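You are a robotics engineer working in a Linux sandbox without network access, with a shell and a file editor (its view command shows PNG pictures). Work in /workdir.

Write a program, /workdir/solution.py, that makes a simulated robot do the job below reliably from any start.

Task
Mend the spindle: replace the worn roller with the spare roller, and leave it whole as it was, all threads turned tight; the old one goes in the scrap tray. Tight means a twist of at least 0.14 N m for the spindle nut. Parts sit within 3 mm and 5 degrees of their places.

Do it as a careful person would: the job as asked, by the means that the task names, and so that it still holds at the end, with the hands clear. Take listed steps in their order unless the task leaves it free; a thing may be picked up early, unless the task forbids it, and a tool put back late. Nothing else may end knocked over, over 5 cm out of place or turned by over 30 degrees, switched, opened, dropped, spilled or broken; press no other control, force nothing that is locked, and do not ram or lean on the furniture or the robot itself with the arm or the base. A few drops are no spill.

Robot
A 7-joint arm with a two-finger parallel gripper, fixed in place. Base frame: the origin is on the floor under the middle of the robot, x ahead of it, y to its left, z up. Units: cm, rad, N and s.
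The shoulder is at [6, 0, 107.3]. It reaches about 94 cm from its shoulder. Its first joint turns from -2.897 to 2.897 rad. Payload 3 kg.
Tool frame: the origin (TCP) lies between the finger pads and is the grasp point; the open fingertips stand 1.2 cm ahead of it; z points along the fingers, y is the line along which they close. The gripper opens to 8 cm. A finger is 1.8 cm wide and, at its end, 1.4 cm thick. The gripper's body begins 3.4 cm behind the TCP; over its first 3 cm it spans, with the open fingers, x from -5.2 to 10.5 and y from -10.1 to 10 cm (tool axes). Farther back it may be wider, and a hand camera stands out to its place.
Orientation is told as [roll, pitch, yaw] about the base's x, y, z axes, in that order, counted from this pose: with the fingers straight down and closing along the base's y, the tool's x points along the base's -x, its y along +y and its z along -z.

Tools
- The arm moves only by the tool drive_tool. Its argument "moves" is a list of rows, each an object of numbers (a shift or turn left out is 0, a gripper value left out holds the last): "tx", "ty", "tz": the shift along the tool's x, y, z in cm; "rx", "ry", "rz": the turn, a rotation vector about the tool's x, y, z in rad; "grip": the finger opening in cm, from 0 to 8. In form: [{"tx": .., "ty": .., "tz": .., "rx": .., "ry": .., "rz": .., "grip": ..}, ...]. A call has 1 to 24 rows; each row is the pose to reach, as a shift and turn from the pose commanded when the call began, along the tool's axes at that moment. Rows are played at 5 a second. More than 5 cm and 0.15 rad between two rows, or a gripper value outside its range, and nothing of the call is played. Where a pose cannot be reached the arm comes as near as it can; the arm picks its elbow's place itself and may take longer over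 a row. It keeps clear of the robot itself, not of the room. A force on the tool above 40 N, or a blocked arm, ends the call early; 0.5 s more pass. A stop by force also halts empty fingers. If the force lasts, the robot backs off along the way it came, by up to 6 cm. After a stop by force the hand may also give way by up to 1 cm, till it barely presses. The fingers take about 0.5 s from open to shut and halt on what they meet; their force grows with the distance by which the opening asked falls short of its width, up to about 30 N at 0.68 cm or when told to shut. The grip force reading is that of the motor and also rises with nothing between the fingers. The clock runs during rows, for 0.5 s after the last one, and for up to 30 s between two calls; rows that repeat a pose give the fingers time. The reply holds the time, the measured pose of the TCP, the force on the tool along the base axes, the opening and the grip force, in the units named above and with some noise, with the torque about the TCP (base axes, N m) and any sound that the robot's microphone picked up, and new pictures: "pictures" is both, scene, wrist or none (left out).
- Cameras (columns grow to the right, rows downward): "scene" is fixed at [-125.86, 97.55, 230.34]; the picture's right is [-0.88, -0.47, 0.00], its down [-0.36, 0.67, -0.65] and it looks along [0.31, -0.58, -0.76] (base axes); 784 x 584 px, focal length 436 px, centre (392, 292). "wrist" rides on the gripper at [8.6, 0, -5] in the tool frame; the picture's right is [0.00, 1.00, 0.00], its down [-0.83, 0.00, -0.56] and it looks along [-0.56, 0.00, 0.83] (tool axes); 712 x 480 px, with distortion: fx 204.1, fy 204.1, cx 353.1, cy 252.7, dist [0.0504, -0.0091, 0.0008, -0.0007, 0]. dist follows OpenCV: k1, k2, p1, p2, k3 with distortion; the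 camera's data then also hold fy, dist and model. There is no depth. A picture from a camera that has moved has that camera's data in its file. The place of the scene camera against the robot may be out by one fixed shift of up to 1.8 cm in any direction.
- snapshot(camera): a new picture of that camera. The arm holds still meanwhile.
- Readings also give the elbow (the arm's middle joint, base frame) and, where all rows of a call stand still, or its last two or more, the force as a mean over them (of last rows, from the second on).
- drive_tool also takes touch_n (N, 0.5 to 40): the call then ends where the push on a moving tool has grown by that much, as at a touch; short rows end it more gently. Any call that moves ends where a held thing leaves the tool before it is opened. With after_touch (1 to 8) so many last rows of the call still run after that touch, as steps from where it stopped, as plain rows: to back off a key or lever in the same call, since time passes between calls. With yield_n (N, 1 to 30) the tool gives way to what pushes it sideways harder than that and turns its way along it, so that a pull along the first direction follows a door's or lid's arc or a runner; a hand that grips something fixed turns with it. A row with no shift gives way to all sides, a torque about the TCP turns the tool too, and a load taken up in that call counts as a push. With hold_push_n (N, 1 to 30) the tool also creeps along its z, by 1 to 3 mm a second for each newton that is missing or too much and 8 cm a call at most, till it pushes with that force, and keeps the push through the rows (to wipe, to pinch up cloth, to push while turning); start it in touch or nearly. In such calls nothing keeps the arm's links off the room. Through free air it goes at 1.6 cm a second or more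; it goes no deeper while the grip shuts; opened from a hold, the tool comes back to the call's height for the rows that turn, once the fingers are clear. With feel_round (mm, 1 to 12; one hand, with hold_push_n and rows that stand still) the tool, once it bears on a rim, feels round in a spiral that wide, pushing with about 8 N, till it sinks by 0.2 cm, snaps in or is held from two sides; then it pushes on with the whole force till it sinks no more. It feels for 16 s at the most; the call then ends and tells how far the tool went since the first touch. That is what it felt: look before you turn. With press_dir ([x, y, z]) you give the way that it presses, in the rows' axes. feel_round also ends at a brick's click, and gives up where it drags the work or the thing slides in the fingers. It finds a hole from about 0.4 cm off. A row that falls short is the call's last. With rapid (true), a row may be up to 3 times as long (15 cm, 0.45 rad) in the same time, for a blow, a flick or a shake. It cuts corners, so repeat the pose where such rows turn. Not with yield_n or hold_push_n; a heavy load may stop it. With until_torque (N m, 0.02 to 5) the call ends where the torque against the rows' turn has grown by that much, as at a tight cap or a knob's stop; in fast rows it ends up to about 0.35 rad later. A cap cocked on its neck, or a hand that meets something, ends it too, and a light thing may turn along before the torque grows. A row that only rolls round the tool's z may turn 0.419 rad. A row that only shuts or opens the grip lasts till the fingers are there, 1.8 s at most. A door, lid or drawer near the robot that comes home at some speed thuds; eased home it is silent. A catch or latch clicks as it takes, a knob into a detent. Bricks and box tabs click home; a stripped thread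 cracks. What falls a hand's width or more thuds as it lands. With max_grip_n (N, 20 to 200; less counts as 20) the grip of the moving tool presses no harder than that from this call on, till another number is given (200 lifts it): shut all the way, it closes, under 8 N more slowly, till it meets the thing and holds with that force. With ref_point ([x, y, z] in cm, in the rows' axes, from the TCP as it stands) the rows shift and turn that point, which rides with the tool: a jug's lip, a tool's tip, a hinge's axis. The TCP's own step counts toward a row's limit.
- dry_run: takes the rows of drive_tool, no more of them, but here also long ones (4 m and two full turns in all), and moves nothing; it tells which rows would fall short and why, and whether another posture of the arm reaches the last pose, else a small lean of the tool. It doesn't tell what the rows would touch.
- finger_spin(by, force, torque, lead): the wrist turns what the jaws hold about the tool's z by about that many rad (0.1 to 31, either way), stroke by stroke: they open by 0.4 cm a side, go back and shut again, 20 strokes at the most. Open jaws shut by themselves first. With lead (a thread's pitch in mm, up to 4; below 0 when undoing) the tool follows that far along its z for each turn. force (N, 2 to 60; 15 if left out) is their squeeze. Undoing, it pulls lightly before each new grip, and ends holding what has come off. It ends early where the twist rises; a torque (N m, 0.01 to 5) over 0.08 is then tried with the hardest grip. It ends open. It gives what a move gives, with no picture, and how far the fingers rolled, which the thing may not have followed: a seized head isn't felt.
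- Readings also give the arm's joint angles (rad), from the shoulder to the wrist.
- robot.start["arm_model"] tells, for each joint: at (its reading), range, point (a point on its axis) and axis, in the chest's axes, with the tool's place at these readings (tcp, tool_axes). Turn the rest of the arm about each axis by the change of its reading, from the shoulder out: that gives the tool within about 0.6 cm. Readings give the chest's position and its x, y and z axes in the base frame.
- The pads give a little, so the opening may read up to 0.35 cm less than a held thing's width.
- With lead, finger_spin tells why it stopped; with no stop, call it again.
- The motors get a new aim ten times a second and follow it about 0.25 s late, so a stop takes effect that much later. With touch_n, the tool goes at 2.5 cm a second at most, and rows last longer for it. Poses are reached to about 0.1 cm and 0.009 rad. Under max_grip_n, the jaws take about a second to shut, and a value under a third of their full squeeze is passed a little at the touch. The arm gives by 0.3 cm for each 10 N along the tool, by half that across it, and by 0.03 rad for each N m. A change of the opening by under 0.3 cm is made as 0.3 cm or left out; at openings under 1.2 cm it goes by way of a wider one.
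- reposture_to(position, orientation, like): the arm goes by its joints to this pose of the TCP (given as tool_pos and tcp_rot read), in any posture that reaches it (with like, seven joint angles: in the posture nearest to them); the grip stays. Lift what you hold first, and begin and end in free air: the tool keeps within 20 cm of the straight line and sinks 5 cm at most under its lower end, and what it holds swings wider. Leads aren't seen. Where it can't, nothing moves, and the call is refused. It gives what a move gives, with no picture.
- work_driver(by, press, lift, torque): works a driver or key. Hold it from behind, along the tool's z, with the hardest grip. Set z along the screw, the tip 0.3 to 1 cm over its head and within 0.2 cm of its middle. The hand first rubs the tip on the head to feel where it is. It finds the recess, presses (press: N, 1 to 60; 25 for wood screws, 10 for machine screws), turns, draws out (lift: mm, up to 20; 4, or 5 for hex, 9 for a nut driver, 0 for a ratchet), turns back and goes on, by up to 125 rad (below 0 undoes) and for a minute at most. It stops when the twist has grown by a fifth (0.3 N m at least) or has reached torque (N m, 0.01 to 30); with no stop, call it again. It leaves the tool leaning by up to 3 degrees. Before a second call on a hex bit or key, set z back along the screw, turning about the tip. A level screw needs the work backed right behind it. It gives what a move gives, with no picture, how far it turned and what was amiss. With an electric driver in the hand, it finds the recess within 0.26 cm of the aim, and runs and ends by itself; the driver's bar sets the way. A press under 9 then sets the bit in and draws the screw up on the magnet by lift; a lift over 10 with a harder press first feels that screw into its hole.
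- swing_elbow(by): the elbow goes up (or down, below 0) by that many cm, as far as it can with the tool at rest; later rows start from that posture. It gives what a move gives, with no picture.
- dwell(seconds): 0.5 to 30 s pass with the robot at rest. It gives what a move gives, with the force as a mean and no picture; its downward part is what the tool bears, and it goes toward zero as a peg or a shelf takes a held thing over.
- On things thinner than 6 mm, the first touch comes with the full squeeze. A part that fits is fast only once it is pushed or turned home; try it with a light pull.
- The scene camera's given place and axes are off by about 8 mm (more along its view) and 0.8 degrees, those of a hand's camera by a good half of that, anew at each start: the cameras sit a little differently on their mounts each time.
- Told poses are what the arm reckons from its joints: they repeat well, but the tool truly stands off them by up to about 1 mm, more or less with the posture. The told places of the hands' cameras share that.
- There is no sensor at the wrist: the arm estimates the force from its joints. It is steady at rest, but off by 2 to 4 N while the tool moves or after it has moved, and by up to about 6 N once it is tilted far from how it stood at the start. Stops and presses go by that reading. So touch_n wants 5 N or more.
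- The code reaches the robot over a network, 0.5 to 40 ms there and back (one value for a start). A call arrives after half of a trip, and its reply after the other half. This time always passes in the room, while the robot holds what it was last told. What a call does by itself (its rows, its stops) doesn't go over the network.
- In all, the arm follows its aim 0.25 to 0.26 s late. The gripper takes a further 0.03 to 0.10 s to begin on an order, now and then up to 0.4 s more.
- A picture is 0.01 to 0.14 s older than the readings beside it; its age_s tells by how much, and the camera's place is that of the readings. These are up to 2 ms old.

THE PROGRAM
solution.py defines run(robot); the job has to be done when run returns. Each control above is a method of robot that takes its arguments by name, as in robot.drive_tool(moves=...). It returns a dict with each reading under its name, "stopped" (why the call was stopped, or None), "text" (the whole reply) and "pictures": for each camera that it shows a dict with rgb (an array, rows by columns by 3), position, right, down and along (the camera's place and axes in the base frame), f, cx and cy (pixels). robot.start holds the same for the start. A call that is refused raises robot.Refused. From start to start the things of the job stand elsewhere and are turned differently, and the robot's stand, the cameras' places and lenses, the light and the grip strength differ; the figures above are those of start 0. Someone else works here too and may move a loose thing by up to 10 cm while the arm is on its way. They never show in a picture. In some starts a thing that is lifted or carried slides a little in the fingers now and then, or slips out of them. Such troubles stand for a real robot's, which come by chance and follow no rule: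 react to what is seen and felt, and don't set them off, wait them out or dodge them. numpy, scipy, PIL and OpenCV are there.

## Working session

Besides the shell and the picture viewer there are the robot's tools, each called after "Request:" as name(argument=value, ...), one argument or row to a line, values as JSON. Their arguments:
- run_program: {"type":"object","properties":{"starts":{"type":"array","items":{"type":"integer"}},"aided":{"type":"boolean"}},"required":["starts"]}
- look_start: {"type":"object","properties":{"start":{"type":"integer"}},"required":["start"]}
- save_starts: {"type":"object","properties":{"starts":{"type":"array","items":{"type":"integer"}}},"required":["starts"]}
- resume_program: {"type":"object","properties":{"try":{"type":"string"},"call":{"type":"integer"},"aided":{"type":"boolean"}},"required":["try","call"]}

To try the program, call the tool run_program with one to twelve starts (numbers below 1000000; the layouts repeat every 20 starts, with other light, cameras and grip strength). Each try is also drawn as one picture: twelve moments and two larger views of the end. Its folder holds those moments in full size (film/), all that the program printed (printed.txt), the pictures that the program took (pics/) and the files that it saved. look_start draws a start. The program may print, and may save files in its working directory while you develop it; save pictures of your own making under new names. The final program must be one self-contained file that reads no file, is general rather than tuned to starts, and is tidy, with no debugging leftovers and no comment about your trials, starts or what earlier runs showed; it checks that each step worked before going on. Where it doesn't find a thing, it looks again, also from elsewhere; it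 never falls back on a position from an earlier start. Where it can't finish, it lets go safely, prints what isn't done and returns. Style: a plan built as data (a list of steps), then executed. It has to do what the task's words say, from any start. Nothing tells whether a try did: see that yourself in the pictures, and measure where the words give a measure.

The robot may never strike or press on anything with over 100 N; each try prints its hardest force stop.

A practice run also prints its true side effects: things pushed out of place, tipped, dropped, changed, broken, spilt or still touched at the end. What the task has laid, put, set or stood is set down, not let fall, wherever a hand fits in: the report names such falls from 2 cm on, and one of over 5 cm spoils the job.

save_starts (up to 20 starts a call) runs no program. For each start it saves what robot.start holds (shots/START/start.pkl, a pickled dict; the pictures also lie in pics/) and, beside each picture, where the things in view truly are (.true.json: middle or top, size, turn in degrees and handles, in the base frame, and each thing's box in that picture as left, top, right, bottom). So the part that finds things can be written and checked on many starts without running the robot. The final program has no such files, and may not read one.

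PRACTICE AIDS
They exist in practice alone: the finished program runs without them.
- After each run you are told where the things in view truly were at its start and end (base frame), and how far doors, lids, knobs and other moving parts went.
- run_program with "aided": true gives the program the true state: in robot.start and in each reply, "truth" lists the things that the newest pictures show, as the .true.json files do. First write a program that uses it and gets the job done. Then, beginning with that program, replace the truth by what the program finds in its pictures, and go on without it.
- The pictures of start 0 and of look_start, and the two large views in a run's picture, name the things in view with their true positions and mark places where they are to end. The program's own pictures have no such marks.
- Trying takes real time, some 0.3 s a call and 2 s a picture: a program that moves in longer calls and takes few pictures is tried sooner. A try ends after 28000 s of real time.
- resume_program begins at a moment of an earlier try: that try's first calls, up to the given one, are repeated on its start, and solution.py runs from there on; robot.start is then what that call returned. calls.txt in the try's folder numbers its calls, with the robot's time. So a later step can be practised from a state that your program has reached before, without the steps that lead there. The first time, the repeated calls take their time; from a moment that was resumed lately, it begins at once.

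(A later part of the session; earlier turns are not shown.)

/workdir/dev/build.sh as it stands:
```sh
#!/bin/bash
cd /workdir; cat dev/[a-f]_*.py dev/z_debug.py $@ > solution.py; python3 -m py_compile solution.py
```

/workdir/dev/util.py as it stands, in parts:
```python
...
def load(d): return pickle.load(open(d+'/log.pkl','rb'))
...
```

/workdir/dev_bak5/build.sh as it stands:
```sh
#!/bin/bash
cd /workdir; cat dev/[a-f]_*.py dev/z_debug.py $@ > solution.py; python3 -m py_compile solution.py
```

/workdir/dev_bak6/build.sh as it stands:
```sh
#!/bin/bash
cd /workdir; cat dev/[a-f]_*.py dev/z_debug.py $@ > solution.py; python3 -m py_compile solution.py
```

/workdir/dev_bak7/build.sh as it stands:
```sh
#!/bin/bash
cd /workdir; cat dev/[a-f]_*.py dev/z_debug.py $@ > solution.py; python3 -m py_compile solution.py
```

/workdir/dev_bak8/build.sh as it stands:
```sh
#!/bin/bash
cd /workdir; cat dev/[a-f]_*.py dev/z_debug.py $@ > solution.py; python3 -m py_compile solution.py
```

Request:
run_program(
  starts=[4100,4101,4102,4103,4104,4105,4106,4107,4108,4109,4110,4111],
)

```text
start 4100: the program ran to its end; ended at 1060 s after 356 calls; force stops 0; side effects: none; picture: runs/043_start4100/film.png
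truly, at the start (base frame, cm): rubber roller middle [42.6, 35.5, 79.3], turned -45.0 degrees; spare roller middle [51.5, 26.6, 75.7], turned -125.0 degrees; rubber roller middle [42.6, 35.5, 88.5], turned -45.0 degrees; steel collar middle [42.6, 35.5, 90.7], turned -45.0 degrees; bronze bush middle [42.6, 35.5, 91.8], turned -45.0 degrees; spindle nut middle [42.6, 35.5, 93.1], turned -45.0 degrees; worn roller middle [42.6, 35.5, 83.9], turned -45.0 degrees; scrap tray top [32.0, 46.1, 74.4], turned -45.0 degrees
truly, at the end (base frame, cm): rubber roller middle [42.6, 35.5, 79.3], turned -45.0 degrees; spare roller middle [42.5, 35.5, 83.9], turned 119.0 degrees; rubber roller middle [42.6, 35.5, 88.5], turned -44.0 degrees; steel collar middle [42.5, 35.5, 90.7], turned -51.0 degrees; bronze bush middle [42.5, 35.5, 91.8], turned -38.0 degrees; spindle nut middle [42.6, 35.5, 93.1], turned 150.0 degrees; worn roller middle [31.6, 45.8, 76.1], turned -16.0 degrees; scrap tray top [32.0, 46.1, 74.4], turned -45.0 degrees; scrap tray middle [32.0, 46.1, 75.5], turned -45.0 degrees
truly, parts that move: brown mailer left inner wall turns from 90 (shut) to 0 (open) degrees: 0 at the start, 0 to 0 on the way, 0 at the end; brown mailer left wall top turns from 90 (shut) to 0 (open) degrees: 0 at the start, 0 to 0 on the way, 0 at the end; brown mailer left outer wall turns from 90 (shut) to 0 (open) degrees: -0 at the start, -0 to -0 on the way, -0 at the end; brown mailer left back ear turns from 90 (shut) to 0 (open) degrees: 0 at the start, 0 to 0 on the way, 0 at the end; brown mailer left front ear turns from 90 (shut) to 0 (open) degrees: -0 at the start, -0 to -0 on the way, -0 at the end; brown mailer left lid wing turns from 90 (shut) to 0 (open) degrees: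 0 at the start, 0 to 0 on the way, 0 at the end
The spindle is mended.

start 4101: the program ran to its end; ended at 951 s after 357 calls; force stops 0; side effects: none; picture: runs/043_start4101/film.png
truly, at the start (base frame, cm): rubber roller middle [14.3, 56.7, 79.3], turned -45.0 degrees; spare roller middle [33.4, 38.1, 75.7], turned 23.0 degrees; rubber roller middle [14.3, 56.7, 88.5], turned -45.0 degrees; steel collar middle [14.3, 56.7, 90.7], turned -45.0 degrees; bronze bush middle [14.3, 56.7, 91.8], turned -45.0 degrees; spindle nut middle [14.3, 56.7, 93.1], turned -45.0 degrees; worn roller middle [14.3, 56.7, 83.9], turned -45.0 degrees; scrap tray top [3.7, 67.3, 74.4], turned -45.0 degrees
truly, at the end (base frame, cm): rubber roller middle [14.3, 56.7, 79.3], turned -45.0 degrees; spare roller middle [14.3, 56.7, 83.9], turned 51.0 degrees; rubber roller middle [14.3, 56.7, 88.5], turned -46.0 degrees; steel collar middle [14.2, 56.7, 90.7], turned -46.0 degrees; bronze bush middle [14.3, 56.8, 91.8], turned -46.0 degrees; spindle nut middle [14.3, 56.7, 93.1], turned -65.0 degrees; worn roller middle [3.2, 67.2, 76.1], turned -35.0 degrees; scrap tray top [3.7, 67.3, 74.4], turned -45.0 degrees; scrap tray middle [3.7, 67.3, 75.5], turned -45.0 degrees
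truly, parts that move: brown mailer left wall top turns from 90 (shut) to 0 (open) degrees: 0 at the start, 0 to 0 on the way, 0 at the end; brown mailer left inner wall turns from 90 (shut) to 0 (open) degrees: 0 at the start, 0 to 0 on the way, 0 at the end; brown mailer left outer wall turns from 90 (shut) to 0 (open) degrees: -0 at the start, -0 to -0 on the way, -0 at the end; brown mailer left back ear turns from 90 (shut) to 0 (open) degrees: 0 at the start, 0 to 0 on the way, 0 at the end; brown mailer left front ear turns from 90 (shut) to 0 (open) degrees: -0 at the start, -0 to -0 on the way, -0 at the end; brown mailer left lid wing turns from 90 (shut) to 0 (open) degrees: 0 at the start, 0 to 0 on the way, 0 at the end
The spindle is mended.

start 4102: the program ran to its end; ended at 966 s after 362 calls; force stops 0; side effects: none; picture: runs/043_start4102/film.png
truly, at the start (base frame, cm): rubber roller middle [0.0, 70.2, 79.3], turned 0.0 degrees; spare roller middle [10.5, 75.7, 75.7], turned 52.0 degrees; rubber roller middle [0.0, 70.2, 88.5], turned 0.0 degrees; steel collar middle [0.0, 70.2, 90.7], turned 0.0 degrees; bronze bush middle [0.0, 70.2, 91.8], turned 0.0 degrees; spindle nut middle [0.0, 70.2, 93.1], turned 0.0 degrees; worn roller middle [0.0, 70.2, 83.9], turned 0.0 degrees; scrap tray top [-0.9, 59.4, 74.4], turned -162.0 degrees
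truly, at the end (base frame, cm): rubber roller middle [0.0, 70.2, 79.3], turned 0.0 degrees; spare roller middle [0.0, 70.2, 83.9], turned -81.0 degrees; rubber roller middle [0.0, 70.2, 88.5], turned 0.0 degrees; steel collar middle [0.0, 70.2, 90.7], turned 0.0 degrees; bronze bush middle [0.0, 70.2, 91.8], turned 2.0 degrees; spindle nut middle [0.0, 70.2, 93.1], turned 162.0 degrees; worn roller middle [-1.5, 59.7, 76.1], turned -9.0 degrees; scrap tray top [-0.9, 59.4, 74.4], turned -162.0 degrees; scrap tray middle [-0.9, 59.4, 75.5], turned -162.0 degrees
truly, parts that move: brown mailer left inner wall turns from 90 (shut) to 0 (open) degrees: 0 at the start, 0 to 0 on the way, 0 at the end; brown mailer left wall top turns from 90 (shut) to 0 (open) degrees: 0 at the start, 0 to 0 on the way, 0 at the end; brown mailer left outer wall turns from 90 (shut) to 0 (open) degrees: -0 at the start, -0 to -0 on the way, -0 at the end; brown mailer left front ear turns from 90 (shut) to 0 (open) degrees: -0 at the start, -0 to -0 on the way, -0 at the end
The spindle is mended.

start 4103: the program ran to its end; ended at 971 s after 385 calls; force stops 0; side effects: none; picture: runs/043_start4103/film.png
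truly, at the start (base frame, cm): rubber roller middle [63.8, 35.5, 79.3], turned -45.0 degrees; spare roller middle [54.4, 42.9, 75.7], turned -141.0 degrees; rubber roller middle [63.8, 35.5, 88.5], turned -45.0 degrees; steel collar middle [63.8, 35.5, 90.7], turned -45.0 degrees; bronze bush middle [63.8, 35.5, 91.8], turned -45.0 degrees; spindle nut middle [63.8, 35.5, 93.1], turned -45.0 degrees; worn roller middle [63.8, 35.5, 83.9], turned -45.0 degrees; scrap tray top [78.1, 26.9, 74.4], turned -145.0 degrees
truly, at the end (base frame, cm): rubber roller middle [63.8, 35.5, 79.3], turned -45.0 degrees; spare roller middle [63.8, 35.5, 83.9], turned -151.0 degrees; rubber roller middle [63.8, 35.5, 88.5], turned 78.0 degrees; steel collar middle [63.8, 35.5, 90.7], turned -45.0 degrees; bronze bush middle [63.8, 35.5, 91.8], turned -52.0 degrees; spindle nut middle [63.8, 35.5, 93.1], turned -45.0 degrees; worn roller middle [77.7, 27.0, 76.1], turned -22.0 degrees; scrap tray top [78.1, 26.9, 74.4], turned -145.0 degrees; scrap tray middle [78.1, 26.9, 75.5], turned -145.0 degrees; leaflet middle [93.9, 47.3, 87.3], turned -44.0 degrees; diary middle [89.1, 12.0, 74.8], turned -47.0 degrees; planner middle [97.4, 20.4, 74.8], turned -41.0 degrees; jotter middle [80.8, 3.7, 74.8], turned -42.0 degrees
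truly, parts that move: brown mailer left inner wall turns from 90 (shut) to 0 (open) degrees: 0 at the start, 0 to 0 on the way, 0 at the end; brown mailer left wall top turns from 90 (shut) to 0 (open) degrees: 0 at the start, 0 to 0 on the way, 0 at the end; brown mailer left outer wall turns from 90 (shut) to 0 (open) degrees: -0 at the start, -0 to -0 on the way, -0 at the end; brown mailer left back ear turns from 90 (shut) to 0 (open) degrees: 0 at the start, 0 to 0 on the way, 0 at the end; brown mailer left lid wing turns from 90 (shut) to 0 (open) degrees: 0 at the start, 0 to 0 on the way, 0 at the end; brown mailer left front ear turns from 90 (shut) to 0 (open) degrees: -0 at the start, -0 to -0 on the way, -0 at the end
The spindle is mended.

start 4104: the program ran to its end; ended at 849 s after 327 calls; force stops 0; side effects: none; picture: runs/043_start4104/film.png
truly, at the start (base frame, cm): rubber roller middle [63.8, 42.6, 79.3], turned -45.0 degrees; spare roller middle [68.0, 49.4, 75.7], turned 29.0 degrees; rubber roller middle [63.8, 42.6, 88.5], turned -45.0 degrees; steel collar middle [63.8, 42.6, 90.7], turned -45.0 degrees; bronze bush middle [63.8, 42.6, 91.8], turned -45.0 degrees; spindle nut middle [63.8, 42.6, 93.1], turned -45.0 degrees; worn roller middle [63.8, 42.6, 83.9], turned -45.0 degrees; scrap tray top [53.2, 53.2, 74.4], turned -45.0 degrees
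truly, at the end (base frame, cm): rubber roller middle [63.8, 42.6, 79.3], turned -45.0 degrees; nylon spacer middle [63.8, 42.6, 81.6], turned -45.0 degrees; spare roller middle [70.1, 52.4, 75.6], turned -34.0 degrees; nylon spacer middle [44.2, 45.6, 74.6], turned -23.0 degrees; rubber roller middle [48.8, 38.1, 75.7], turned -45.0 degrees; steel collar middle [60.7, 27.6, 74.5], turned -45.0 degrees; bronze bush middle [56.4, 33.6, 74.6], turned -22.0 degrees; spindle nut middle [68.3, 32.1, 74.7], turned 137.0 degrees; worn roller middle [52.7, 53.4, 76.1], turned -20.0 degrees; scrap tray top [53.2, 53.2, 74.4], turned -45.0 degrees; scrap tray middle [53.2, 53.2, 75.5], turned -45.0 degrees; jotter middle [80.8, 10.7, 74.8], turned -42.0 degrees; diary middle [89.1, 19.1, 74.8], turned -47.0 degrees
truly, parts that move: brown mailer left inner wall turns from 90 (shut) to 0 (open) degrees: 0 at the start, 0 to 0 on the way, 0 at the end; brown mailer left outer wall turns from 90 (shut) to 0 (open) degrees: -0 at the start, -0 to -0 on the way, -0 at the end; brown mailer left front ear turns from 90 (shut) to 0 (open) degrees: -0 at the start, -0 to -0 on the way, -0 at the end; brown mailer left back ear turns from 90 (shut) to 0 (open) degrees: 0 at the start, 0 to 0 on the way, 0 at the end
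Stopped: there is no room for the hand at the spare roller. Not done: fit the spare roller; put back the spacer; put back the upper roller; put back the collar; put back the bush; screw the nut tight; check the tray; take the hand away

start 4105: the program ran to its end; ended at 938 s after 362 calls; force stops 0; side effects: none; picture: runs/043_start4105/film.png
truly, at the start (base frame, cm): rubber roller middle [35.5, 63.8, 79.3], turned -45.0 degrees; spare roller middle [46.4, 53.9, 75.7], turned -108.0 degrees; nylon spacer middle [35.5, 63.8, 86.2], turned -45.0 degrees; rubber roller middle [35.5, 63.8, 88.5], turned -45.0 degrees; steel collar middle [35.5, 63.8, 90.7], turned -45.0 degrees; bronze bush middle [35.5, 63.8, 91.8], turned -45.0 degrees; spindle nut middle [35.5, 63.8, 93.1], turned -45.0 degrees; worn roller middle [35.5, 63.8, 83.9], turned -45.0 degrees; scrap tray top [24.9, 74.4, 74.4], turned -45.0 degrees
truly, at the end (base frame, cm): rubber roller middle [35.5, 63.8, 79.3], turned -45.0 degrees; spare roller middle [35.5, 63.8, 83.9], turned 87.0 degrees; rubber roller middle [35.5, 63.8, 88.5], turned -45.0 degrees; steel collar middle [35.5, 63.8, 90.7], turned -45.0 degrees; bronze bush middle [35.5, 63.8, 91.8], turned -46.0 degrees; spindle nut middle [35.5, 63.8, 93.1], turned -49.0 degrees; worn roller middle [24.6, 74.5, 76.1], turned -34.0 degrees; scrap tray top [24.9, 74.4, 74.4], turned -45.0 degrees; scrap tray middle [24.9, 74.4, 75.5], turned -45.0 degrees
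truly, parts that move: brown mailer left front ear turns from 90 (shut) to 0 (open) degrees: -0 at the start, -0 to -0 on the way, -0 at the end; brown mailer left inner wall turns from 90 (shut) to 0 (open) degrees: 0 at the start, 0 to 0 on the way, 0 at the end; brown mailer left outer wall turns from 90 (shut) to 0 (open) degrees: -0 at the start, -0 to -0 on the way, -0 at the end; brown mailer left back ear turns from 90 (shut) to 0 (open) degrees: 0 at the start, 0 to 0 on the way, 0 at the end; brown mailer left wall top turns from 90 (shut) to 0 (open) degrees: 0 at the start, 0 to 0 on the way, 0 at the end
The spindle is mended.

start 4106: the program ran to its end; ended at 955 s after 369 calls; force stops 0; side effects: none; picture: runs/043_start4106/film.png
truly, at the start (base frame, cm): rubber roller middle [20.0, 70.2, 79.3], turned 0.0 degrees; spare roller middle [8.9, 71.4, 75.7], turned -105.0 degrees; rubber roller middle [20.0, 70.2, 88.5], turned 0.0 degrees; steel collar middle [20.0, 70.2, 90.7], turned 0.0 degrees; bronze bush middle [20.0, 70.2, 91.8], turned 0.0 degrees; spindle nut middle [20.0, 70.2, 93.1], turned 0.0 degrees; worn roller middle [20.0, 70.2, 83.9], turned 0.0 degrees; scrap tray top [36.7, 72.5, 74.4], turned 154.0 degrees
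truly, at the end (base frame, cm): rubber roller middle [20.0, 70.2, 79.3], turned 0.0 degrees; spare roller middle [20.0, 70.2, 83.9], turned -104.0 degrees; rubber roller middle [20.0, 70.2, 88.5], turned 1.0 degrees; steel collar middle [20.0, 70.2, 90.7], turned 0.0 degrees; bronze bush middle [20.0, 70.2, 91.8], turned 41.0 degrees; spindle nut middle [20.0, 70.2, 93.1], turned -3.0 degrees; worn roller middle [36.3, 72.4, 76.1], turned 23.0 degrees; scrap tray top [36.7, 72.5, 74.4], turned 154.0 degrees; scrap tray middle [36.7, 72.5, 75.5], turned 154.0 degrees; leaflet middle [33.9, 102.6, 87.3], turned 9.0 degrees; diary middle [54.5, 71.5, 74.8], turned -2.0 degrees; jotter middle [54.5, 59.7, 74.8], turned 3.0 degrees; planner middle [54.5, 83.3, 74.8], turned 4.0 degrees
truly, parts that move: brown mailer left inner wall turns from 90 (shut) to 0 (open) degrees: 0 at the start, 0 to 0 on the way, 0 at the end; brown mailer left wall top turns from 90 (shut) to 0 (open) degrees: 0 at the start, 0 to 0 on the way, 0 at the end; brown mailer left outer wall turns from 90 (shut) to 0 (open) degrees: -0 at the start, -0 to -0 on the way, -0 at the end; brown mailer left front ear turns from 90 (shut) to 0 (open) degrees: -0 at the start, -0 to -0 on the way, -0 at the end; brown mailer left back ear turns from 90 (shut) to 0 (open) degrees: 0 at the start, 0 to 0 on the way, 0 at the end
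The spindle is mended.

start 4107: the program ran to its end; ended at 975 s after 348 calls; force stops 0; side effects: none; picture: runs/043_start4107/film.png
truly, at the start (base frame, cm): rubber roller middle [53.2, -60.2, 79.3], turned -135.0 degrees; spare roller middle [45.8, -55.4, 75.7], turned -160.0 degrees; rubber roller middle [53.2, -60.2, 88.5], turned -135.0 degrees; steel collar middle [53.2, -60.2, 90.7], turned -135.0 degrees; bronze bush middle [53.2, -60.2, 91.8], turned -135.0 degrees; spindle nut middle [53.2, -60.2, 93.1], turned -135.0 degrees; worn roller middle [53.2, -60.2, 83.9], turned -135.0 degrees; scrap tray top [63.8, -49.6, 74.4], turned -135.0 degrees
truly, at the end (base frame, cm): rubber roller middle [53.2, -60.2, 79.3], turned -135.0 degrees; spare roller middle [53.2, -60.2, 83.9], turned -163.0 degrees; rubber roller middle [53.2, -60.2, 88.5], turned -135.0 degrees; steel collar middle [53.2, -60.2, 90.7], turned -136.0 degrees; bronze bush middle [53.1, -60.2, 91.8], turned -133.0 degrees; spindle nut middle [53.2, -60.2, 93.1], turned -149.0 degrees; worn roller middle [63.7, -49.4, 76.1], turned -112.0 degrees; scrap tray top [63.8, -49.6, 74.4], turned -135.0 degrees; scrap tray middle [63.8, -49.6, 75.5], turned -135.0 degrees
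truly, parts that move: brown mailer left inner wall turns from 90 (shut) to 0 (open) degrees: 0 at the start, 0 to 0 on the way, 0 at the end; brown mailer left wall top turns from 90 (shut) to 0 (open) degrees: 0 at the start, 0 to 0 on the way, 0 at the end; brown mailer left outer wall turns from 90 (shut) to 0 (open) degrees: -0 at the start, -0 to -0 on the way, -0 at the end; brown mailer left front ear turns from 90 (shut) to 0 (open) degrees: -0 at the start, -0 to -0 on the way, -0 at the end; brown mailer left back ear turns from 90 (shut) to 0 (open) degrees: 0 at the start, 0 to 0 on the way, 0 at the end
The spindle is mended.

start 4108: the program ran to its end; ended at 990 s after 369 calls; force stops 0; side effects: none; picture: runs/043_start4108/film.png
truly, at the start (base frame, cm): rubber roller middle [49.6, -56.7, 79.3], turned -135.0 degrees; nylon spacer middle [49.6, -56.7, 81.6], turned -135.0 degrees; spare roller middle [25.7, -57.7, 75.7], turned -150.0 degrees; nylon spacer middle [49.6, -56.7, 86.2], turned -135.0 degrees; rubber roller middle [49.6, -56.7, 88.5], turned -135.0 degrees; steel collar middle [49.6, -56.7, 90.7], turned -135.0 degrees; bronze bush middle [49.6, -56.7, 91.8], turned -135.0 degrees; spindle nut middle [49.6, -56.7, 93.1], turned -135.0 degrees; worn roller middle [49.6, -56.7, 83.9], turned -135.0 degrees; scrap tray top [60.2, -46.1, 74.4], turned -135.0 degrees
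truly, at the end (base frame, cm): rubber roller middle [49.6, -56.7, 79.3], turned -135.0 degrees; spare roller middle [49.7, -56.7, 83.9], turned -143.0 degrees; rubber roller middle [49.7, -56.7, 88.5], turned -135.0 degrees; steel collar middle [49.7, -56.7, 90.7], turned -136.0 degrees; bronze bush middle [49.6, -56.7, 91.8], turned -135.0 degrees; spindle nut middle [49.6, -56.7, 93.1], turned 64.0 degrees; worn roller middle [60.2, -45.9, 76.1], turned -112.0 degrees; scrap tray top [60.3, -46.1, 74.4], turned -135.0 degrees; scrap tray middle [60.3, -46.1, 75.5], turned -135.0 degrees
truly, parts that move: brown mailer left inner wall turns from 90 (shut) to 0 (open) degrees: 0 at the start, 0 to 0 on the way, 0 at the end; brown mailer left wall top turns from 90 (shut) to 0 (open) degrees: 0 at the start, 0 to 0 on the way, 0 at the end; brown mailer left outer wall turns from 90 (shut) to 0 (open) degrees: -0 at the start, -0 to -0 on the way, -0 at the end; brown mailer left back ear turns from 90 (shut) to 0 (open) degrees: 0 at the start, 0 to 0 on the way, 0 at the end; brown mailer left front ear turns from 90 (shut) to 0 (open) degrees: -0 at the start, -0 to -0 on the way, -0 at the end
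The spindle is mended.

start 4109: the program ran to its end; ended at 967 s after 349 calls; force stops 0; side effects: none; picture: runs/043_start4109/film.png
truly, at the start (base frame, cm): rubber roller middle [20.0, 70.2, 79.3], turned 0.0 degrees; spare roller middle [10.7, 70.9, 75.7], turned -131.0 degrees; nylon spacer middle [20.0, 70.2, 86.2], turned 0.0 degrees; rubber roller middle [20.0, 70.2, 88.5], turned 0.0 degrees; steel collar middle [20.0, 70.2, 90.7], turned 0.0 degrees; bronze bush middle [20.0, 70.2, 91.8], turned 0.0 degrees; spindle nut middle [20.0, 70.2, 93.1], turned 0.0 degrees; worn roller middle [20.0, 70.2, 83.9], turned 0.0 degrees; scrap tray top [21.8, 59.9, 74.4], turned -88.0 degrees; scrap tray middle [21.8, 59.9, 75.5], turned -88.0 degrees
truly, at the end (base frame, cm): rubber roller middle [20.0, 70.2, 79.3], turned 0.0 degrees; spare roller middle [20.0, 70.2, 83.9], turned -138.0 degrees; rubber roller middle [20.0, 70.2, 88.5], turned 1.0 degrees; steel collar middle [20.0, 70.2, 90.7], turned -17.0 degrees; bronze bush middle [20.0, 70.2, 91.8], turned -2.0 degrees; spindle nut middle [20.0, 70.2, 93.1], turned -4.0 degrees; worn roller middle [21.3, 59.6, 76.1], turned 8.0 degrees; scrap tray top [21.8, 59.9, 74.4], turned -88.0 degrees; scrap tray middle [21.8, 59.9, 75.5], turned -88.0 degrees
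truly, parts that move: brown mailer left inner wall turns from 90 (shut) to 0 (open) degrees: 0 at the start, 0 to 0 on the way, 0 at the end; brown mailer left wall top turns from 90 (shut) to 0 (open) degrees: 0 at the start, 0 to 0 on the way, 0 at the end; brown mailer left outer wall turns from 90 (shut) to 0 (open) degrees: -0 at the start, -0 to -0 on the way, -0 at the end; brown mailer left front ear turns from 90 (shut) to 0 (open) degrees: -0 at the start, -0 to -0 on the way, -0 at the end; brown mailer left back ear turns from 90 (shut) to 0 (open) degrees: 0 at the start, 0 to 0 on the way, 0 at the end
The spindle is mended.

start 4110: the program ran to its end; ended at 915 s after 340 calls; force stops 0; side effects: none; picture: runs/043_start4110/film.png
truly, at the start (base frame, cm): rubber roller middle [35.5, 56.7, 79.3], turned -45.0 degrees; nylon spacer middle [35.5, 56.7, 81.6], turned -45.0 degrees; spare roller middle [50.1, 44.9, 75.7], turned 6.0 degrees; nylon spacer middle [35.5, 56.7, 86.2], turned -45.0 degrees; rubber roller middle [35.5, 56.7, 88.5], turned -45.0 degrees; steel collar middle [35.5, 56.7, 90.7], turned -45.0 degrees; bronze bush middle [35.5, 56.7, 91.8], turned -45.0 degrees; spindle nut middle [35.5, 56.7, 93.1], turned -45.0 degrees; worn roller middle [35.5, 56.7, 83.9], turned -45.0 degrees; scrap tray top [24.9, 67.3, 74.4], turned -45.0 degrees; jotter middle [52.5, 24.9, 74.8], turned -42.0 degrees
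truly, at the end (base frame, cm): rubber roller middle [35.5, 56.7, 79.3], turned -45.0 degrees; spare roller middle [35.5, 56.7, 83.9], turned 17.0 degrees; rubber roller middle [35.5, 56.7, 88.5], turned -45.0 degrees; steel collar middle [35.5, 56.7, 90.7], turned -45.0 degrees; bronze bush middle [35.5, 56.7, 91.8], turned -45.0 degrees; spindle nut middle [35.5, 56.7, 93.1], turned 156.0 degrees; worn roller middle [24.6, 67.1, 76.1], turned -33.0 degrees; scrap tray top [24.9, 67.4, 74.4], turned -45.0 degrees; scrap tray middle [24.9, 67.4, 75.5], turned -45.0 degrees
truly, parts that move: brown mailer left inner wall turns from 90 (shut) to 0 (open) degrees: 0 at the start, 0 to 0 on the way, 0 at the end; brown mailer left front ear turns from 90 (shut) to 0 (open) degrees: -0 at the start, -0 to -0 on the way, -0 at the end; brown mailer left outer wall turns from 90 (shut) to 0 (open) degrees: -0 at the start, -0 to -0 on the way, -0 at the end; brown mailer left back ear turns from 90 (shut) to 0 (open) degrees: 0 at the start, 0 to 0 on the way, 0 at the end; brown mailer left wall top turns from 90 (shut) to 0 (open) degrees: 0 at the start, 0 to 0 on the way, 0 at the end; brown mailer left lid wing turns from 90 (shut) to 0 (open) degrees: 0 at the start, 0 to 0 on the way, 0 at the end
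The spindle is mended.

start 4111: the program ran to its end; ended at 1057 s after 404 calls; force stops 0; side effects: none; picture: runs/043_start4111/film.png
truly, at the start (base frame, cm): rubber roller middle [28.4, 56.7, 79.3], turned -45.0 degrees; spare roller middle [26.7, 70.8, 75.7], turned 58.0 degrees; nylon spacer middle [28.4, 56.7, 86.2], turned -45.0 degrees; rubber roller middle [28.4, 56.7, 88.5], turned -45.0 degrees; steel collar middle [28.4, 56.7, 90.7], turned -45.0 degrees; bronze bush middle [28.4, 56.7, 91.8], turned -45.0 degrees; spindle nut middle [28.4, 56.7, 93.1], turned -45.0 degrees; worn roller middle [28.4, 56.7, 83.9], turned -45.0 degrees; scrap tray top [17.8, 67.3, 74.4], turned -45.0 degrees; jotter middle [45.4, 24.9, 74.8], turned -42.0 degrees; diary middle [53.7, 33.2, 74.8], turned -47.0 degrees; brown mailer left inner wall middle [57.2, 22.9, 74.1], turned to 0.0 degrees (shut 90.0, open 0.0); planner middle [62.1, 41.6, 74.8], turned -41.0 degrees; brown mailer left wall top middle [59.7, 20.4, 74.1], turned to 0.0 degrees (shut 90.0, open 0.0)
truly, at the end (base frame, cm): rubber roller middle [28.4, 56.7, 79.3], turned -45.0 degrees; spare roller middle [28.4, 56.7, 83.9], turned 54.0 degrees; rubber roller middle [28.4, 56.7, 88.5], turned -44.0 degrees; steel collar middle [28.4, 56.7, 90.7], turned 8.0 degrees; bronze bush middle [28.4, 56.7, 91.8], turned -46.0 degrees; spindle nut middle [28.4, 56.7, 93.1], turned -22.0 degrees; worn roller middle [17.6, 67.2, 76.1], turned -34.0 degrees; scrap tray top [17.8, 67.3, 74.4], turned -45.0 degrees; scrap tray middle [17.8, 67.3, 75.5], turned -45.0 degrees
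truly, parts that move: brown mailer left inner wall turns from 90 (shut) to 0 (open) degrees: 0 at the start, 0 to 0 on the way, 0 at the end; brown mailer left wall top turns from 90 (shut) to 0 (open) degrees: 0 at the start, 0 to 0 on the way, 0 at the end; brown mailer left front ear turns from 90 (shut) to 0 (open) degrees: -0 at the start, -0 to -0 on the way, -0 at the end; brown mailer left outer wall turns from 90 (shut) to 0 (open) degrees: -0 at the start, -0 to -0 on the way, -0 at the end; brown mailer left back ear turns from 90 (shut) to 0 (open) degrees: 0 at the start, 0 to 0 on the way, 0 at the end; brown mailer left lid wing turns from 90 (shut) to 0 (open) degrees: 0 at the start, 0 to 0 on the way, 0 at the end
The spindle is mended.
```

View /workdir/runs/043_start4104/film.png

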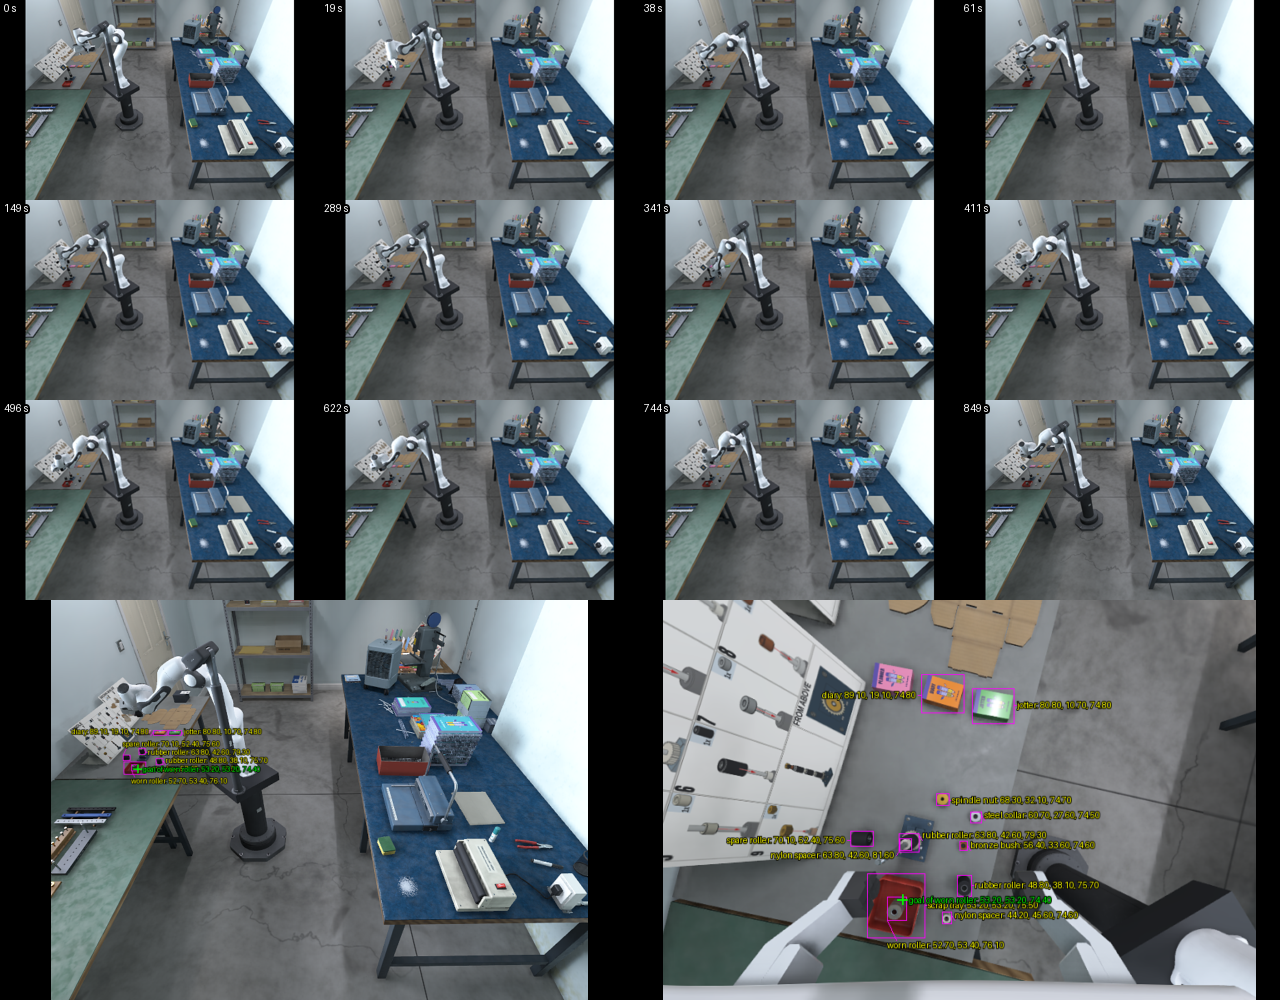

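```bash
cd /workdir/runs/043_start4104; ls; ls pics | wc -l; wc -l calls.txt; sed -n 170,330p calls.txt | cut -c1-160
```

```text
calls.txt
film
film.png
pics
printed.txt
solution.py
208
327 calls.txt
170 492.1 s drive_tool
171 493.5 s drive_tool
172 493.5 s snapshot
173 495.6 s drive_tool
174 497.6 s drive_tool
175 497.6 s snapshot
176 498.7 s drive_tool
177 505.6 s drive_tool
178 505.6 s snapshot
179 506.6 s drive_tool
180 508.8 s drive_tool
181 509.5 s drive_tool
182 510.2 s drive_tool
183 510.9 s drive_tool
184 511.7 s drive_tool
185 513.0 s drive_tool
186 514.6 s drive_tool
187 516.0 s drive_tool
188 517.5 s drive_tool
189 519.2 s drive_tool
190 519.2 s snapshot
191 520.7 s drive_tool
192 520.7 s snapshot
193 522.2 s drive_tool
194 522.2 s snapshot
195 535.5 s drive_tool
196 535.5 s snapshot
197 536.8 s drive_tool
198 536.9 s snapshot
199 538.0 s drive_tool
200 538.0 s snapshot
201 552.2 s drive_tool
202 555.2 s reposture_to
203 555.2 s snapshot
204 556.9 s reposture_to
205 556.9 s snapshot
206 558.7 s reposture_to
207 558.8 s snapshot
208 560.4 s reposture_to
209 560.4 s snapshot
210 566.3 s drive_tool
211 566.3 s snapshot
212 568.0 s drive_tool
213 569.4 s reposture_to
214 570.3 s drive_tool
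215 570.3 s snapshot
216 573.3 s drive_tool
217 573.3 s snapshot
218 574.7 s drive_tool
219 574.7 s snapshot
220 575.9 s drive_tool
221 575.9 s snapshot
222 589.2 s drive_tool
223 592.3 s reposture_to
224 592.3 s snapshot
225 594.0 s reposture_to
226 594.0 s snapshot
227 596.4 s reposture_to
228 596.4 s snapshot
229 598.1 s reposture_to
230 598.1 s snapshot
231 603.1 s drive_tool
232 603.2 s snapshot
233 604.1 s drive_tool
234 605.4 s reposture_to
235 606.5 s drive_tool
236 606.5 s snapshot
237 609.4 s drive_tool
238 609.4 s snapshot
239 611.5 s drive_tool
240 611.5 s snapshot
241 613.6 s drive_tool
242 613.6 s snapshot
243 617.3 s drive_tool
244 617.3 s snapshot
245 618.8 s drive_tool
246 618.8 s snapshot
247 621.9 s drive_tool
248 621.9 s snapshot
249 636.7 s drive_tool
250 636.7 s snapshot
251 650.9 s drive_tool
252 650.9 s snapshot
253 667.3 s drive_tool
254 667.3 s snapshot
255 668.7 s drive_tool
256 668.7 s snapshot
257 669.6 s drive_tool
258 669.6 s snapshot
259 684.3 s drive_tool
260 687.4 s reposture_to
261 687.5 s snapshot
262 689.3 s reposture_to
263 689.3 s snapshot
264 691.0 s reposture_to
265 691.0 s snapshot
266 692.7 s reposture_to
267 692.7 s snapshot
268 697.8 s drive_tool
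269 697.8 s snapshot
270 699.5 s drive_tool
271 700.8 s reposture_to
272 701.7 s drive_tool
273 701.7 s snapshot
274 704.6 s drive_tool
275 704.6 s snapshot
276 705.9 s drive_tool
277 705.9 s snapshot
278 707.5 s drive_tool
279 707.5 s snapshot
280 711.1 s drive_tool
281 711.1 s snapshot
282 712.5 s drive_tool
283 712.5 s snapshot
284 715.7 s drive_tool
285 715.7 s snapshot
286 731.2 s drive_tool
287 731.2 s snapshot
288 744.2 s drive_tool
289 744.2 s snapshot
290 759.8 s drive_tool
291 759.8 s snapshot
292 761.2 s drive_tool
293 761.2 s snapshot
294 762.3 s drive_tool
295 762.3 s snapshot
296 776.2 s drive_tool
297 779.2 s reposture_to
298 779.2 s snapshot
299 781.0 s reposture_to
300 781.1 s snapshot
301 782.9 s reposture_to
302 782.9 s snapshot
303 784.7 s reposture_to
304 784.7 s snapshot
305 789.9 s drive_tool
306 789.9 s snapshot
307 790.9 s drive_tool
308 792.1 s reposture_to
309 793.4 s drive_tool
310 793.4 s snapshot
311 796.1 s drive_tool
312 796.1 s snapshot
313 797.4 s drive_tool
314 797.5 s snapshot
315 799.6 s drive_tool
316 799.6 s snapshot
317 803.1 s drive_tool
318 803.1 s snapshot
319 804.6 s drive_tool
320 804.6 s snapshot
321 807.8 s drive_tool
322 807.8 s snapshot
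323 822.0 s drive_tool
324 822.0 s snapshot
325 836.3 s drive_tool
326 836.3 s snapshot
327 849.3 s drive_tool
```

```bash
cd /workdir/runs/043_start4104; ls pics | sed -n 60,90p; cat ../../dev/util.py; cat ../../dev/x.sh; cat printed.txt
```

```text
150_wrist.png
155_wrist.json
155_wrist.png
159_wrist.json
159_wrist.png
166_wrist.json
166_wrist.png
172_wrist.json
172_wrist.png
175_wrist.json
175_wrist.png
185_wrist.json
185_wrist.png
188_wrist.json
188_wrist.png
191_wrist.json
191_wrist.png
196_wrist.json
196_wrist.png
200_wrist.json
200_wrist.png
203_wrist.json
203_wrist.png
215_wrist.json
215_wrist.png
217_wrist.json
217_wrist.png
220_wrist.json
220_wrist.png
222_wrist.json
222_wrist.png
import pickle,glob,sys,json,time
np.set_printoptions(suppress=True,precision=3,linewidth=200)
def mkview(e,mount=np.zeros(6)):
    p=dict(e['pic']); p['rgb']=cv2.imdecode(p['rgb'],-1); a,b=told_pose(p); v=View(p,mount,e.get('tool') or ((e['pos']-a)@b,b.T@e['rot']),e['opening'],e.get('held') and (e['parts'][e['held']][1]+e['parts'][e['held']][2]*SHAPES[e['held']].height/2,1.35*SHAPES[e['held']].radius)); v.rgb=p['rgb']; return v
def load(d): return pickle.load(open(d+'/log.pkl','rb'))
def crop(v,P,half=40,size=160,pts=None,text=None):
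    c=v.project(np.array(P)); s=size/(2*half)
    M=np.array([[s,0,size/2-s*c[0]],[0,s,size/2-s*c[1]]])
    im=cv2.warpAffine(v.rgb[:,:,::-1].astype(np.uint8),M,(size,size),flags=cv2.INTER_CUBIC)
    if pts is not None:
        for q in (v.project(pts).reshape(-1,2)-c)*s+size/2:
            x,y=np.round(q).astype(int)
            if 0<=x<size and 0<=y<size: im[y,x]=(0,255,0)
    if text: cv2.putText(im,text,(2,11),0,0.38,(0,255,255),1)
    return im
def sheet(ims,cols,path='/tmp/m.png'):
    ims=list(ims)
    while len(ims)%cols: ims.append(np.zeros_like(ims[0]))
    cv2.imwrite(path,np.vstack([np.hstack(ims[i:i+cols]) for i in range(0,len(ims),cols)]))
def note(*a): pass
NAMES={'nut':'spindle nut','bush':'bronze bush','collar':'steel collar','upper roller':'rubber roller','spacer':'nylon spacer','worn roller':'worn roller','spare roller':'spare roller'}
def true_of(e,name,near):
    c=[t for t in e['truth'] or [] if t['name']==NAMES[name] and 'centre' in t]
    return min(c,key=lambda t:np.linalg.norm(np.array(t['centre'])-near)) if c else None
def overlay(v,shape,foot,axis,half=50,size=260,text=None):
    P=outline(v,shape,foot[None],axis)[0][0]; h=v.hidden(P); c=foot+axis*shape.height*0.6
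    im=crop(v,c,half,size,None,text); s=size/(2*half)
    for q,hh in zip((v.project(P)-v.project(c))*s+size/2,h):
        cv2.circle(im,tuple(np.round(q).astype(int).tolist()),1,(0,0,255) if hh else (0,255,0),-1)
    return im
def mkscene(e):
    s=Scene.__new__(Scene); s.top=e['top']; s.base=s.top+BENCH*UP; s.tray,s.tray_yaw=e['tray']; s.leaflet=e['leaflet']
    s.parts={k:Place(*v) for k,v in e['parts'].items()}; return s

def fullscene(log,e):
    vs=[mkview(x,e['mount']) for x in log if x['parts'] is None]
    s=Scene(vs,e['top'],np.arctan2(e['top'][1],e['top'][0]-6)); s.tray,s.tray_yaw=e['tray']
    s.parts={k:Place(*v) for k,v in e['parts'].items()}; return s
#!/bin/bash
# run a dev script with the library in front of it
cd /workdir; cat dev/[a-f]_*.py dev/util.py - > /tmp/x_$$.py; python3 /tmp/x_$$.py "$@"
Stopped: there is no room for the hand at the spare roller. Not done: fit the spare roller; put back the spacer; put back the upper roller; put back the collar; put back the bush; screw the nut tight; check the tray; take the hand away
```

```bash
cd /workdir; cp solution.py final_043.py; dev/build.sh
```

```text
(no output)
```

Request:
run_program(
  starts=[4104],
  aided=true,
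)

```text
start 4104: the program ran to its end; ended at 995 s after 398 calls; force stops 0; side effects: none; picture: runs/044_start4104/film.png
truly, at the start (base frame, cm): rubber roller middle [63.8, 42.6, 79.3], turned -45.0 degrees; spare roller middle [68.0, 49.4, 75.7], turned 29.0 degrees; rubber roller middle [63.8, 42.6, 88.5], turned -45.0 degrees; steel collar middle [63.8, 42.6, 90.7], turned -45.0 degrees; bronze bush middle [63.8, 42.6, 91.8], turned -45.0 degrees; spindle nut middle [63.8, 42.6, 93.1], turned -45.0 degrees; worn roller middle [63.8, 42.6, 83.9], turned -45.0 degrees; scrap tray top [53.2, 53.2, 74.4], turned -45.0 degrees
truly, at the end (base frame, cm): rubber roller middle [63.8, 42.6, 79.3], turned -45.0 degrees; spare roller middle [63.8, 42.6, 83.9], turned -78.0 degrees; rubber roller middle [63.8, 42.6, 88.5], turned -38.0 degrees; steel collar middle [63.7, 42.5, 90.7], turned -46.0 degrees; bronze bush middle [63.8, 42.5, 91.8], turned -45.0 degrees; spindle nut middle [63.8, 42.6, 93.1], turned -45.0 degrees; worn roller middle [52.7, 53.4, 76.1], turned -21.0 degrees; scrap tray top [53.2, 53.2, 74.4], turned -45.0 degrees; scrap tray middle [53.2, 53.2, 75.5], turned -45.0 degrees
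truly, parts that move: brown mailer left inner wall turns from 90 (shut) to 0 (open) degrees: 0 at the start, 0 to 0 on the way, 0 at the end; brown mailer left outer wall turns from 90 (shut) to 0 (open) degrees: -0 at the start, -0 to -0 on the way, -0 at the end; brown mailer left front ear turns from 90 (shut) to 0 (open) degrees: -0 at the start, -0 to -0 on the way, -0 at the end; brown mailer left back ear turns from 90 (shut) to 0 (open) degrees: 0 at the start, 0 to 0 on the way, 0 at the end
The spindle is mended.
```

```bash
cd /workdir; grep -v "peck\| tray " runs/044_start4104/notes.txt | cut -c1-190 | grep -n "spare\|SLIP\|TROUBLE\|EVENT" | head -40; python3 - <<'EOF'
import json,glob
for f in sorted(glob.glob('/workdir/runs/043_start4104/pics/*.json'))[28:48]:
    j=json.load(open(f)); print(f[-14:], {k:j[k] for k in j if k in('position','along','time','age_s')})
EOF
```

```text
12:c73 p17 t274 EVENT finger_spin it has come off its thread and is still held [63.73 42.50 95.14] []
23:c99 p21 t320 EVENT drive_tool stopped in row 6: the held thing left the tool; the commanded pose is now the measured one [56.31 33.49 85.17] ['heard: thud']
24:c99 p21 t320 SLIP bush [56.31 33.49 85.17]
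47:c184 p38 t490 choose spare roller 6.640 [67.75 49.45 77.27] -1.353 0.785 [(0.7853981633974483, 3.2, np.True_)]
48:c187 p39 t494 choose spare roller 6.640 [67.75 49.45 77.27] -1.353 0.785 [(0.7853981633974483, 3.2, np.True_)]
49:c190 p40 t502 close spare roller -0.060 [-1.05 -1.10 0.00] [0.00 0.00 1.00]
50:c197 p43 t508 search spare roller 0.593 [75.39 45.60 74.04] [0.00 0.00 1.00]
51:c197 p43 t508 choose spare roller 11.247 [75.42 45.39 77.27] -5.148 0.785 [(0.7853981633974483, 3.2, np.True_)]
52:c202 p44 t529 choose spare roller 11.247 [75.42 45.39 77.27] -5.148 0.785 [(0.7853981633974483, 3.2, np.True_)]
53:c205 p45 t538 close spare roller 0.649 [0.00 0.04 0.00] [0.00 0.00 1.00]
54:c205 p45 t538 choose spare roller 5.951 [75.42 45.43 77.27] -5.148 0.785 [(0.7853981633974483, 3.2, np.True_)]
56:c221 p45 t575 seated spare roller 0.040 [-0.30 -2.30 1.50]
57:c225 p46 t579 on spindle spare roller [0.39 -0.09 0.01]
70:c262 p51 t643 EVENT drive_tool stopped in row 18: the held thing left the tool; the commanded pose is now the measured one [48.82 37.89 98.40] ['heard: thud']
71:c262 p51 t643 SLIP upper roller [48.82 37.89 98.40]
104:c383 p66 t964 EVENT finger_spin the twist at the wrist rose to the torque asked for [63.81 42.52 94.03] []
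106:c388 p66 t980 EVENT finger_spin the twist at the wrist rose to the torque asked for [63.67 42.60 94.00] []
140_wrist.json {'position': [71.56, 39.09, 103.01], 'along': [-0.5095, 0.2252, -0.8305], 'age_s': 0.111}
150_wrist.json {'position': [56.52, 34.64, 103.96], 'along': [-0.5165, 0.2233, -0.8267], 'age_s': 0.095}
155_wrist.json {'position': [56.49, 34.57, 87.22], 'along': [-0.5142, 0.2277, -0.8268], 'age_s': 0.092}
159_wrist.json {'position': [65.81, 41.54, 107.6], 'along': [0.172, -0.073, -0.9824], 'age_s': 0.123}
166_wrist.json {'position': [46.38, 45.52, 106.8], 'along': [0.1897, -0.0007, -0.9819], 'age_s': 0.103}
172_wrist.json {'position': [46.51, 45.49, 88.15], 'along': [0.1879, -0.0002, -0.9822], 'age_s': 0.118}
175_wrist.json {'position': [65.91, 41.46, 107.57], 'along': [0.1672, -0.0744, -0.9831], 'age_s': 0.095}
185_wrist.json {'position': [55.57, 53.12, 108.32], 'along': [0.1839, -0.0012, -0.9829], 'age_s': 0.115}
188_wrist.json {'position': [55.38, 53.27, 103.64], 'along': [0.1841, 0.001, -0.9829], 'age_s': 0.119}
191_wrist.json {'position': [55.28, 53.43, 96.66], 'along': [0.1907, -0.0054, -0.9816], 'age_s': 0.092}
196_wrist.json {'position': [56.8, 53.36, 91.67], 'along': [0.0309, -0.0008, -0.9995], 'age_s': 0.103}
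200_wrist.json {'position': [69.76, 47.79, 107.55], 'along': [0.1415, -0.1168, -0.983], 'age_s': 0.116}
203_wrist.json {'position': [69.68, 47.81, 91.59], 'along': [0.1449, -0.1178, -0.9825], 'age_s': 0.103}
215_wrist.json {'position': [62.69, 51.67, 106.99], 'along': [0.0044, -0.0023, -1.0], 'age_s': 0.117}
217_wrist.json {'position': [72.41, 53.48, 106.87], 'along': [0.0028, -0.0008, -1.0], 'age_s': 0.111}
220_wrist.json {'position': [67.87, 43.23, 106.96], 'along': [0.0054, 0.0003, -1.0], 'age_s': 0.111}
222_wrist.json {'position': [64.01, 53.19, 106.89], 'along': [-0.0014, -0.0045, -1.0], 'age_s': 0.095}
224_wrist.json {'position': [69.18, 44.62, 106.91], 'along': [0.0036, 0.0006, -1.0], 'age_s': 0.108}
226_wrist.json {'position': [70.28, 51.39, 106.92], 'along': [-0.0027, -0.0011, -1.0], 'age_s': 0.092}
230_wrist.json {'position': [43.25, -10.46, 120.04], 'along': [0.6545, -0.1847, -0.7332], 'age_s': 0.102}
```

```bash
cd /workdir/runs/043_start4104/pics; python3 - <<'EOF'
import cv2,numpy as np
ims=[cv2.imread(f'{n}_wrist.png') for n in (200,203,215,222)]
cv2.imwrite('/tmp/m.png',np.vstack([np.hstack(ims[:2]),np.hstack(ims[2:])]))
EOF
grep -n "" ../../044_start4104/calls.txt | sed -n 184,200p
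```

```text
184:184 490.1 s snapshot
185:185 492.1 s drive_tool
186:186 494.2 s drive_tool
187:187 494.2 s snapshot
188:188 495.2 s drive_tool
189:189 502.1 s drive_tool
190:190 502.1 s snapshot
191:191 503.9 s drive_tool
192:192 505.4 s drive_tool
193:193 505.4 s snapshot
194:194 506.9 s drive_tool
195:195 507.0 s snapshot
196:196 508.3 s drive_tool
197:197 508.3 s snapshot
198:198 519.3 s drive_tool
199:199 524.6 s drive_tool
200:200 527.5 s drive_tool
```

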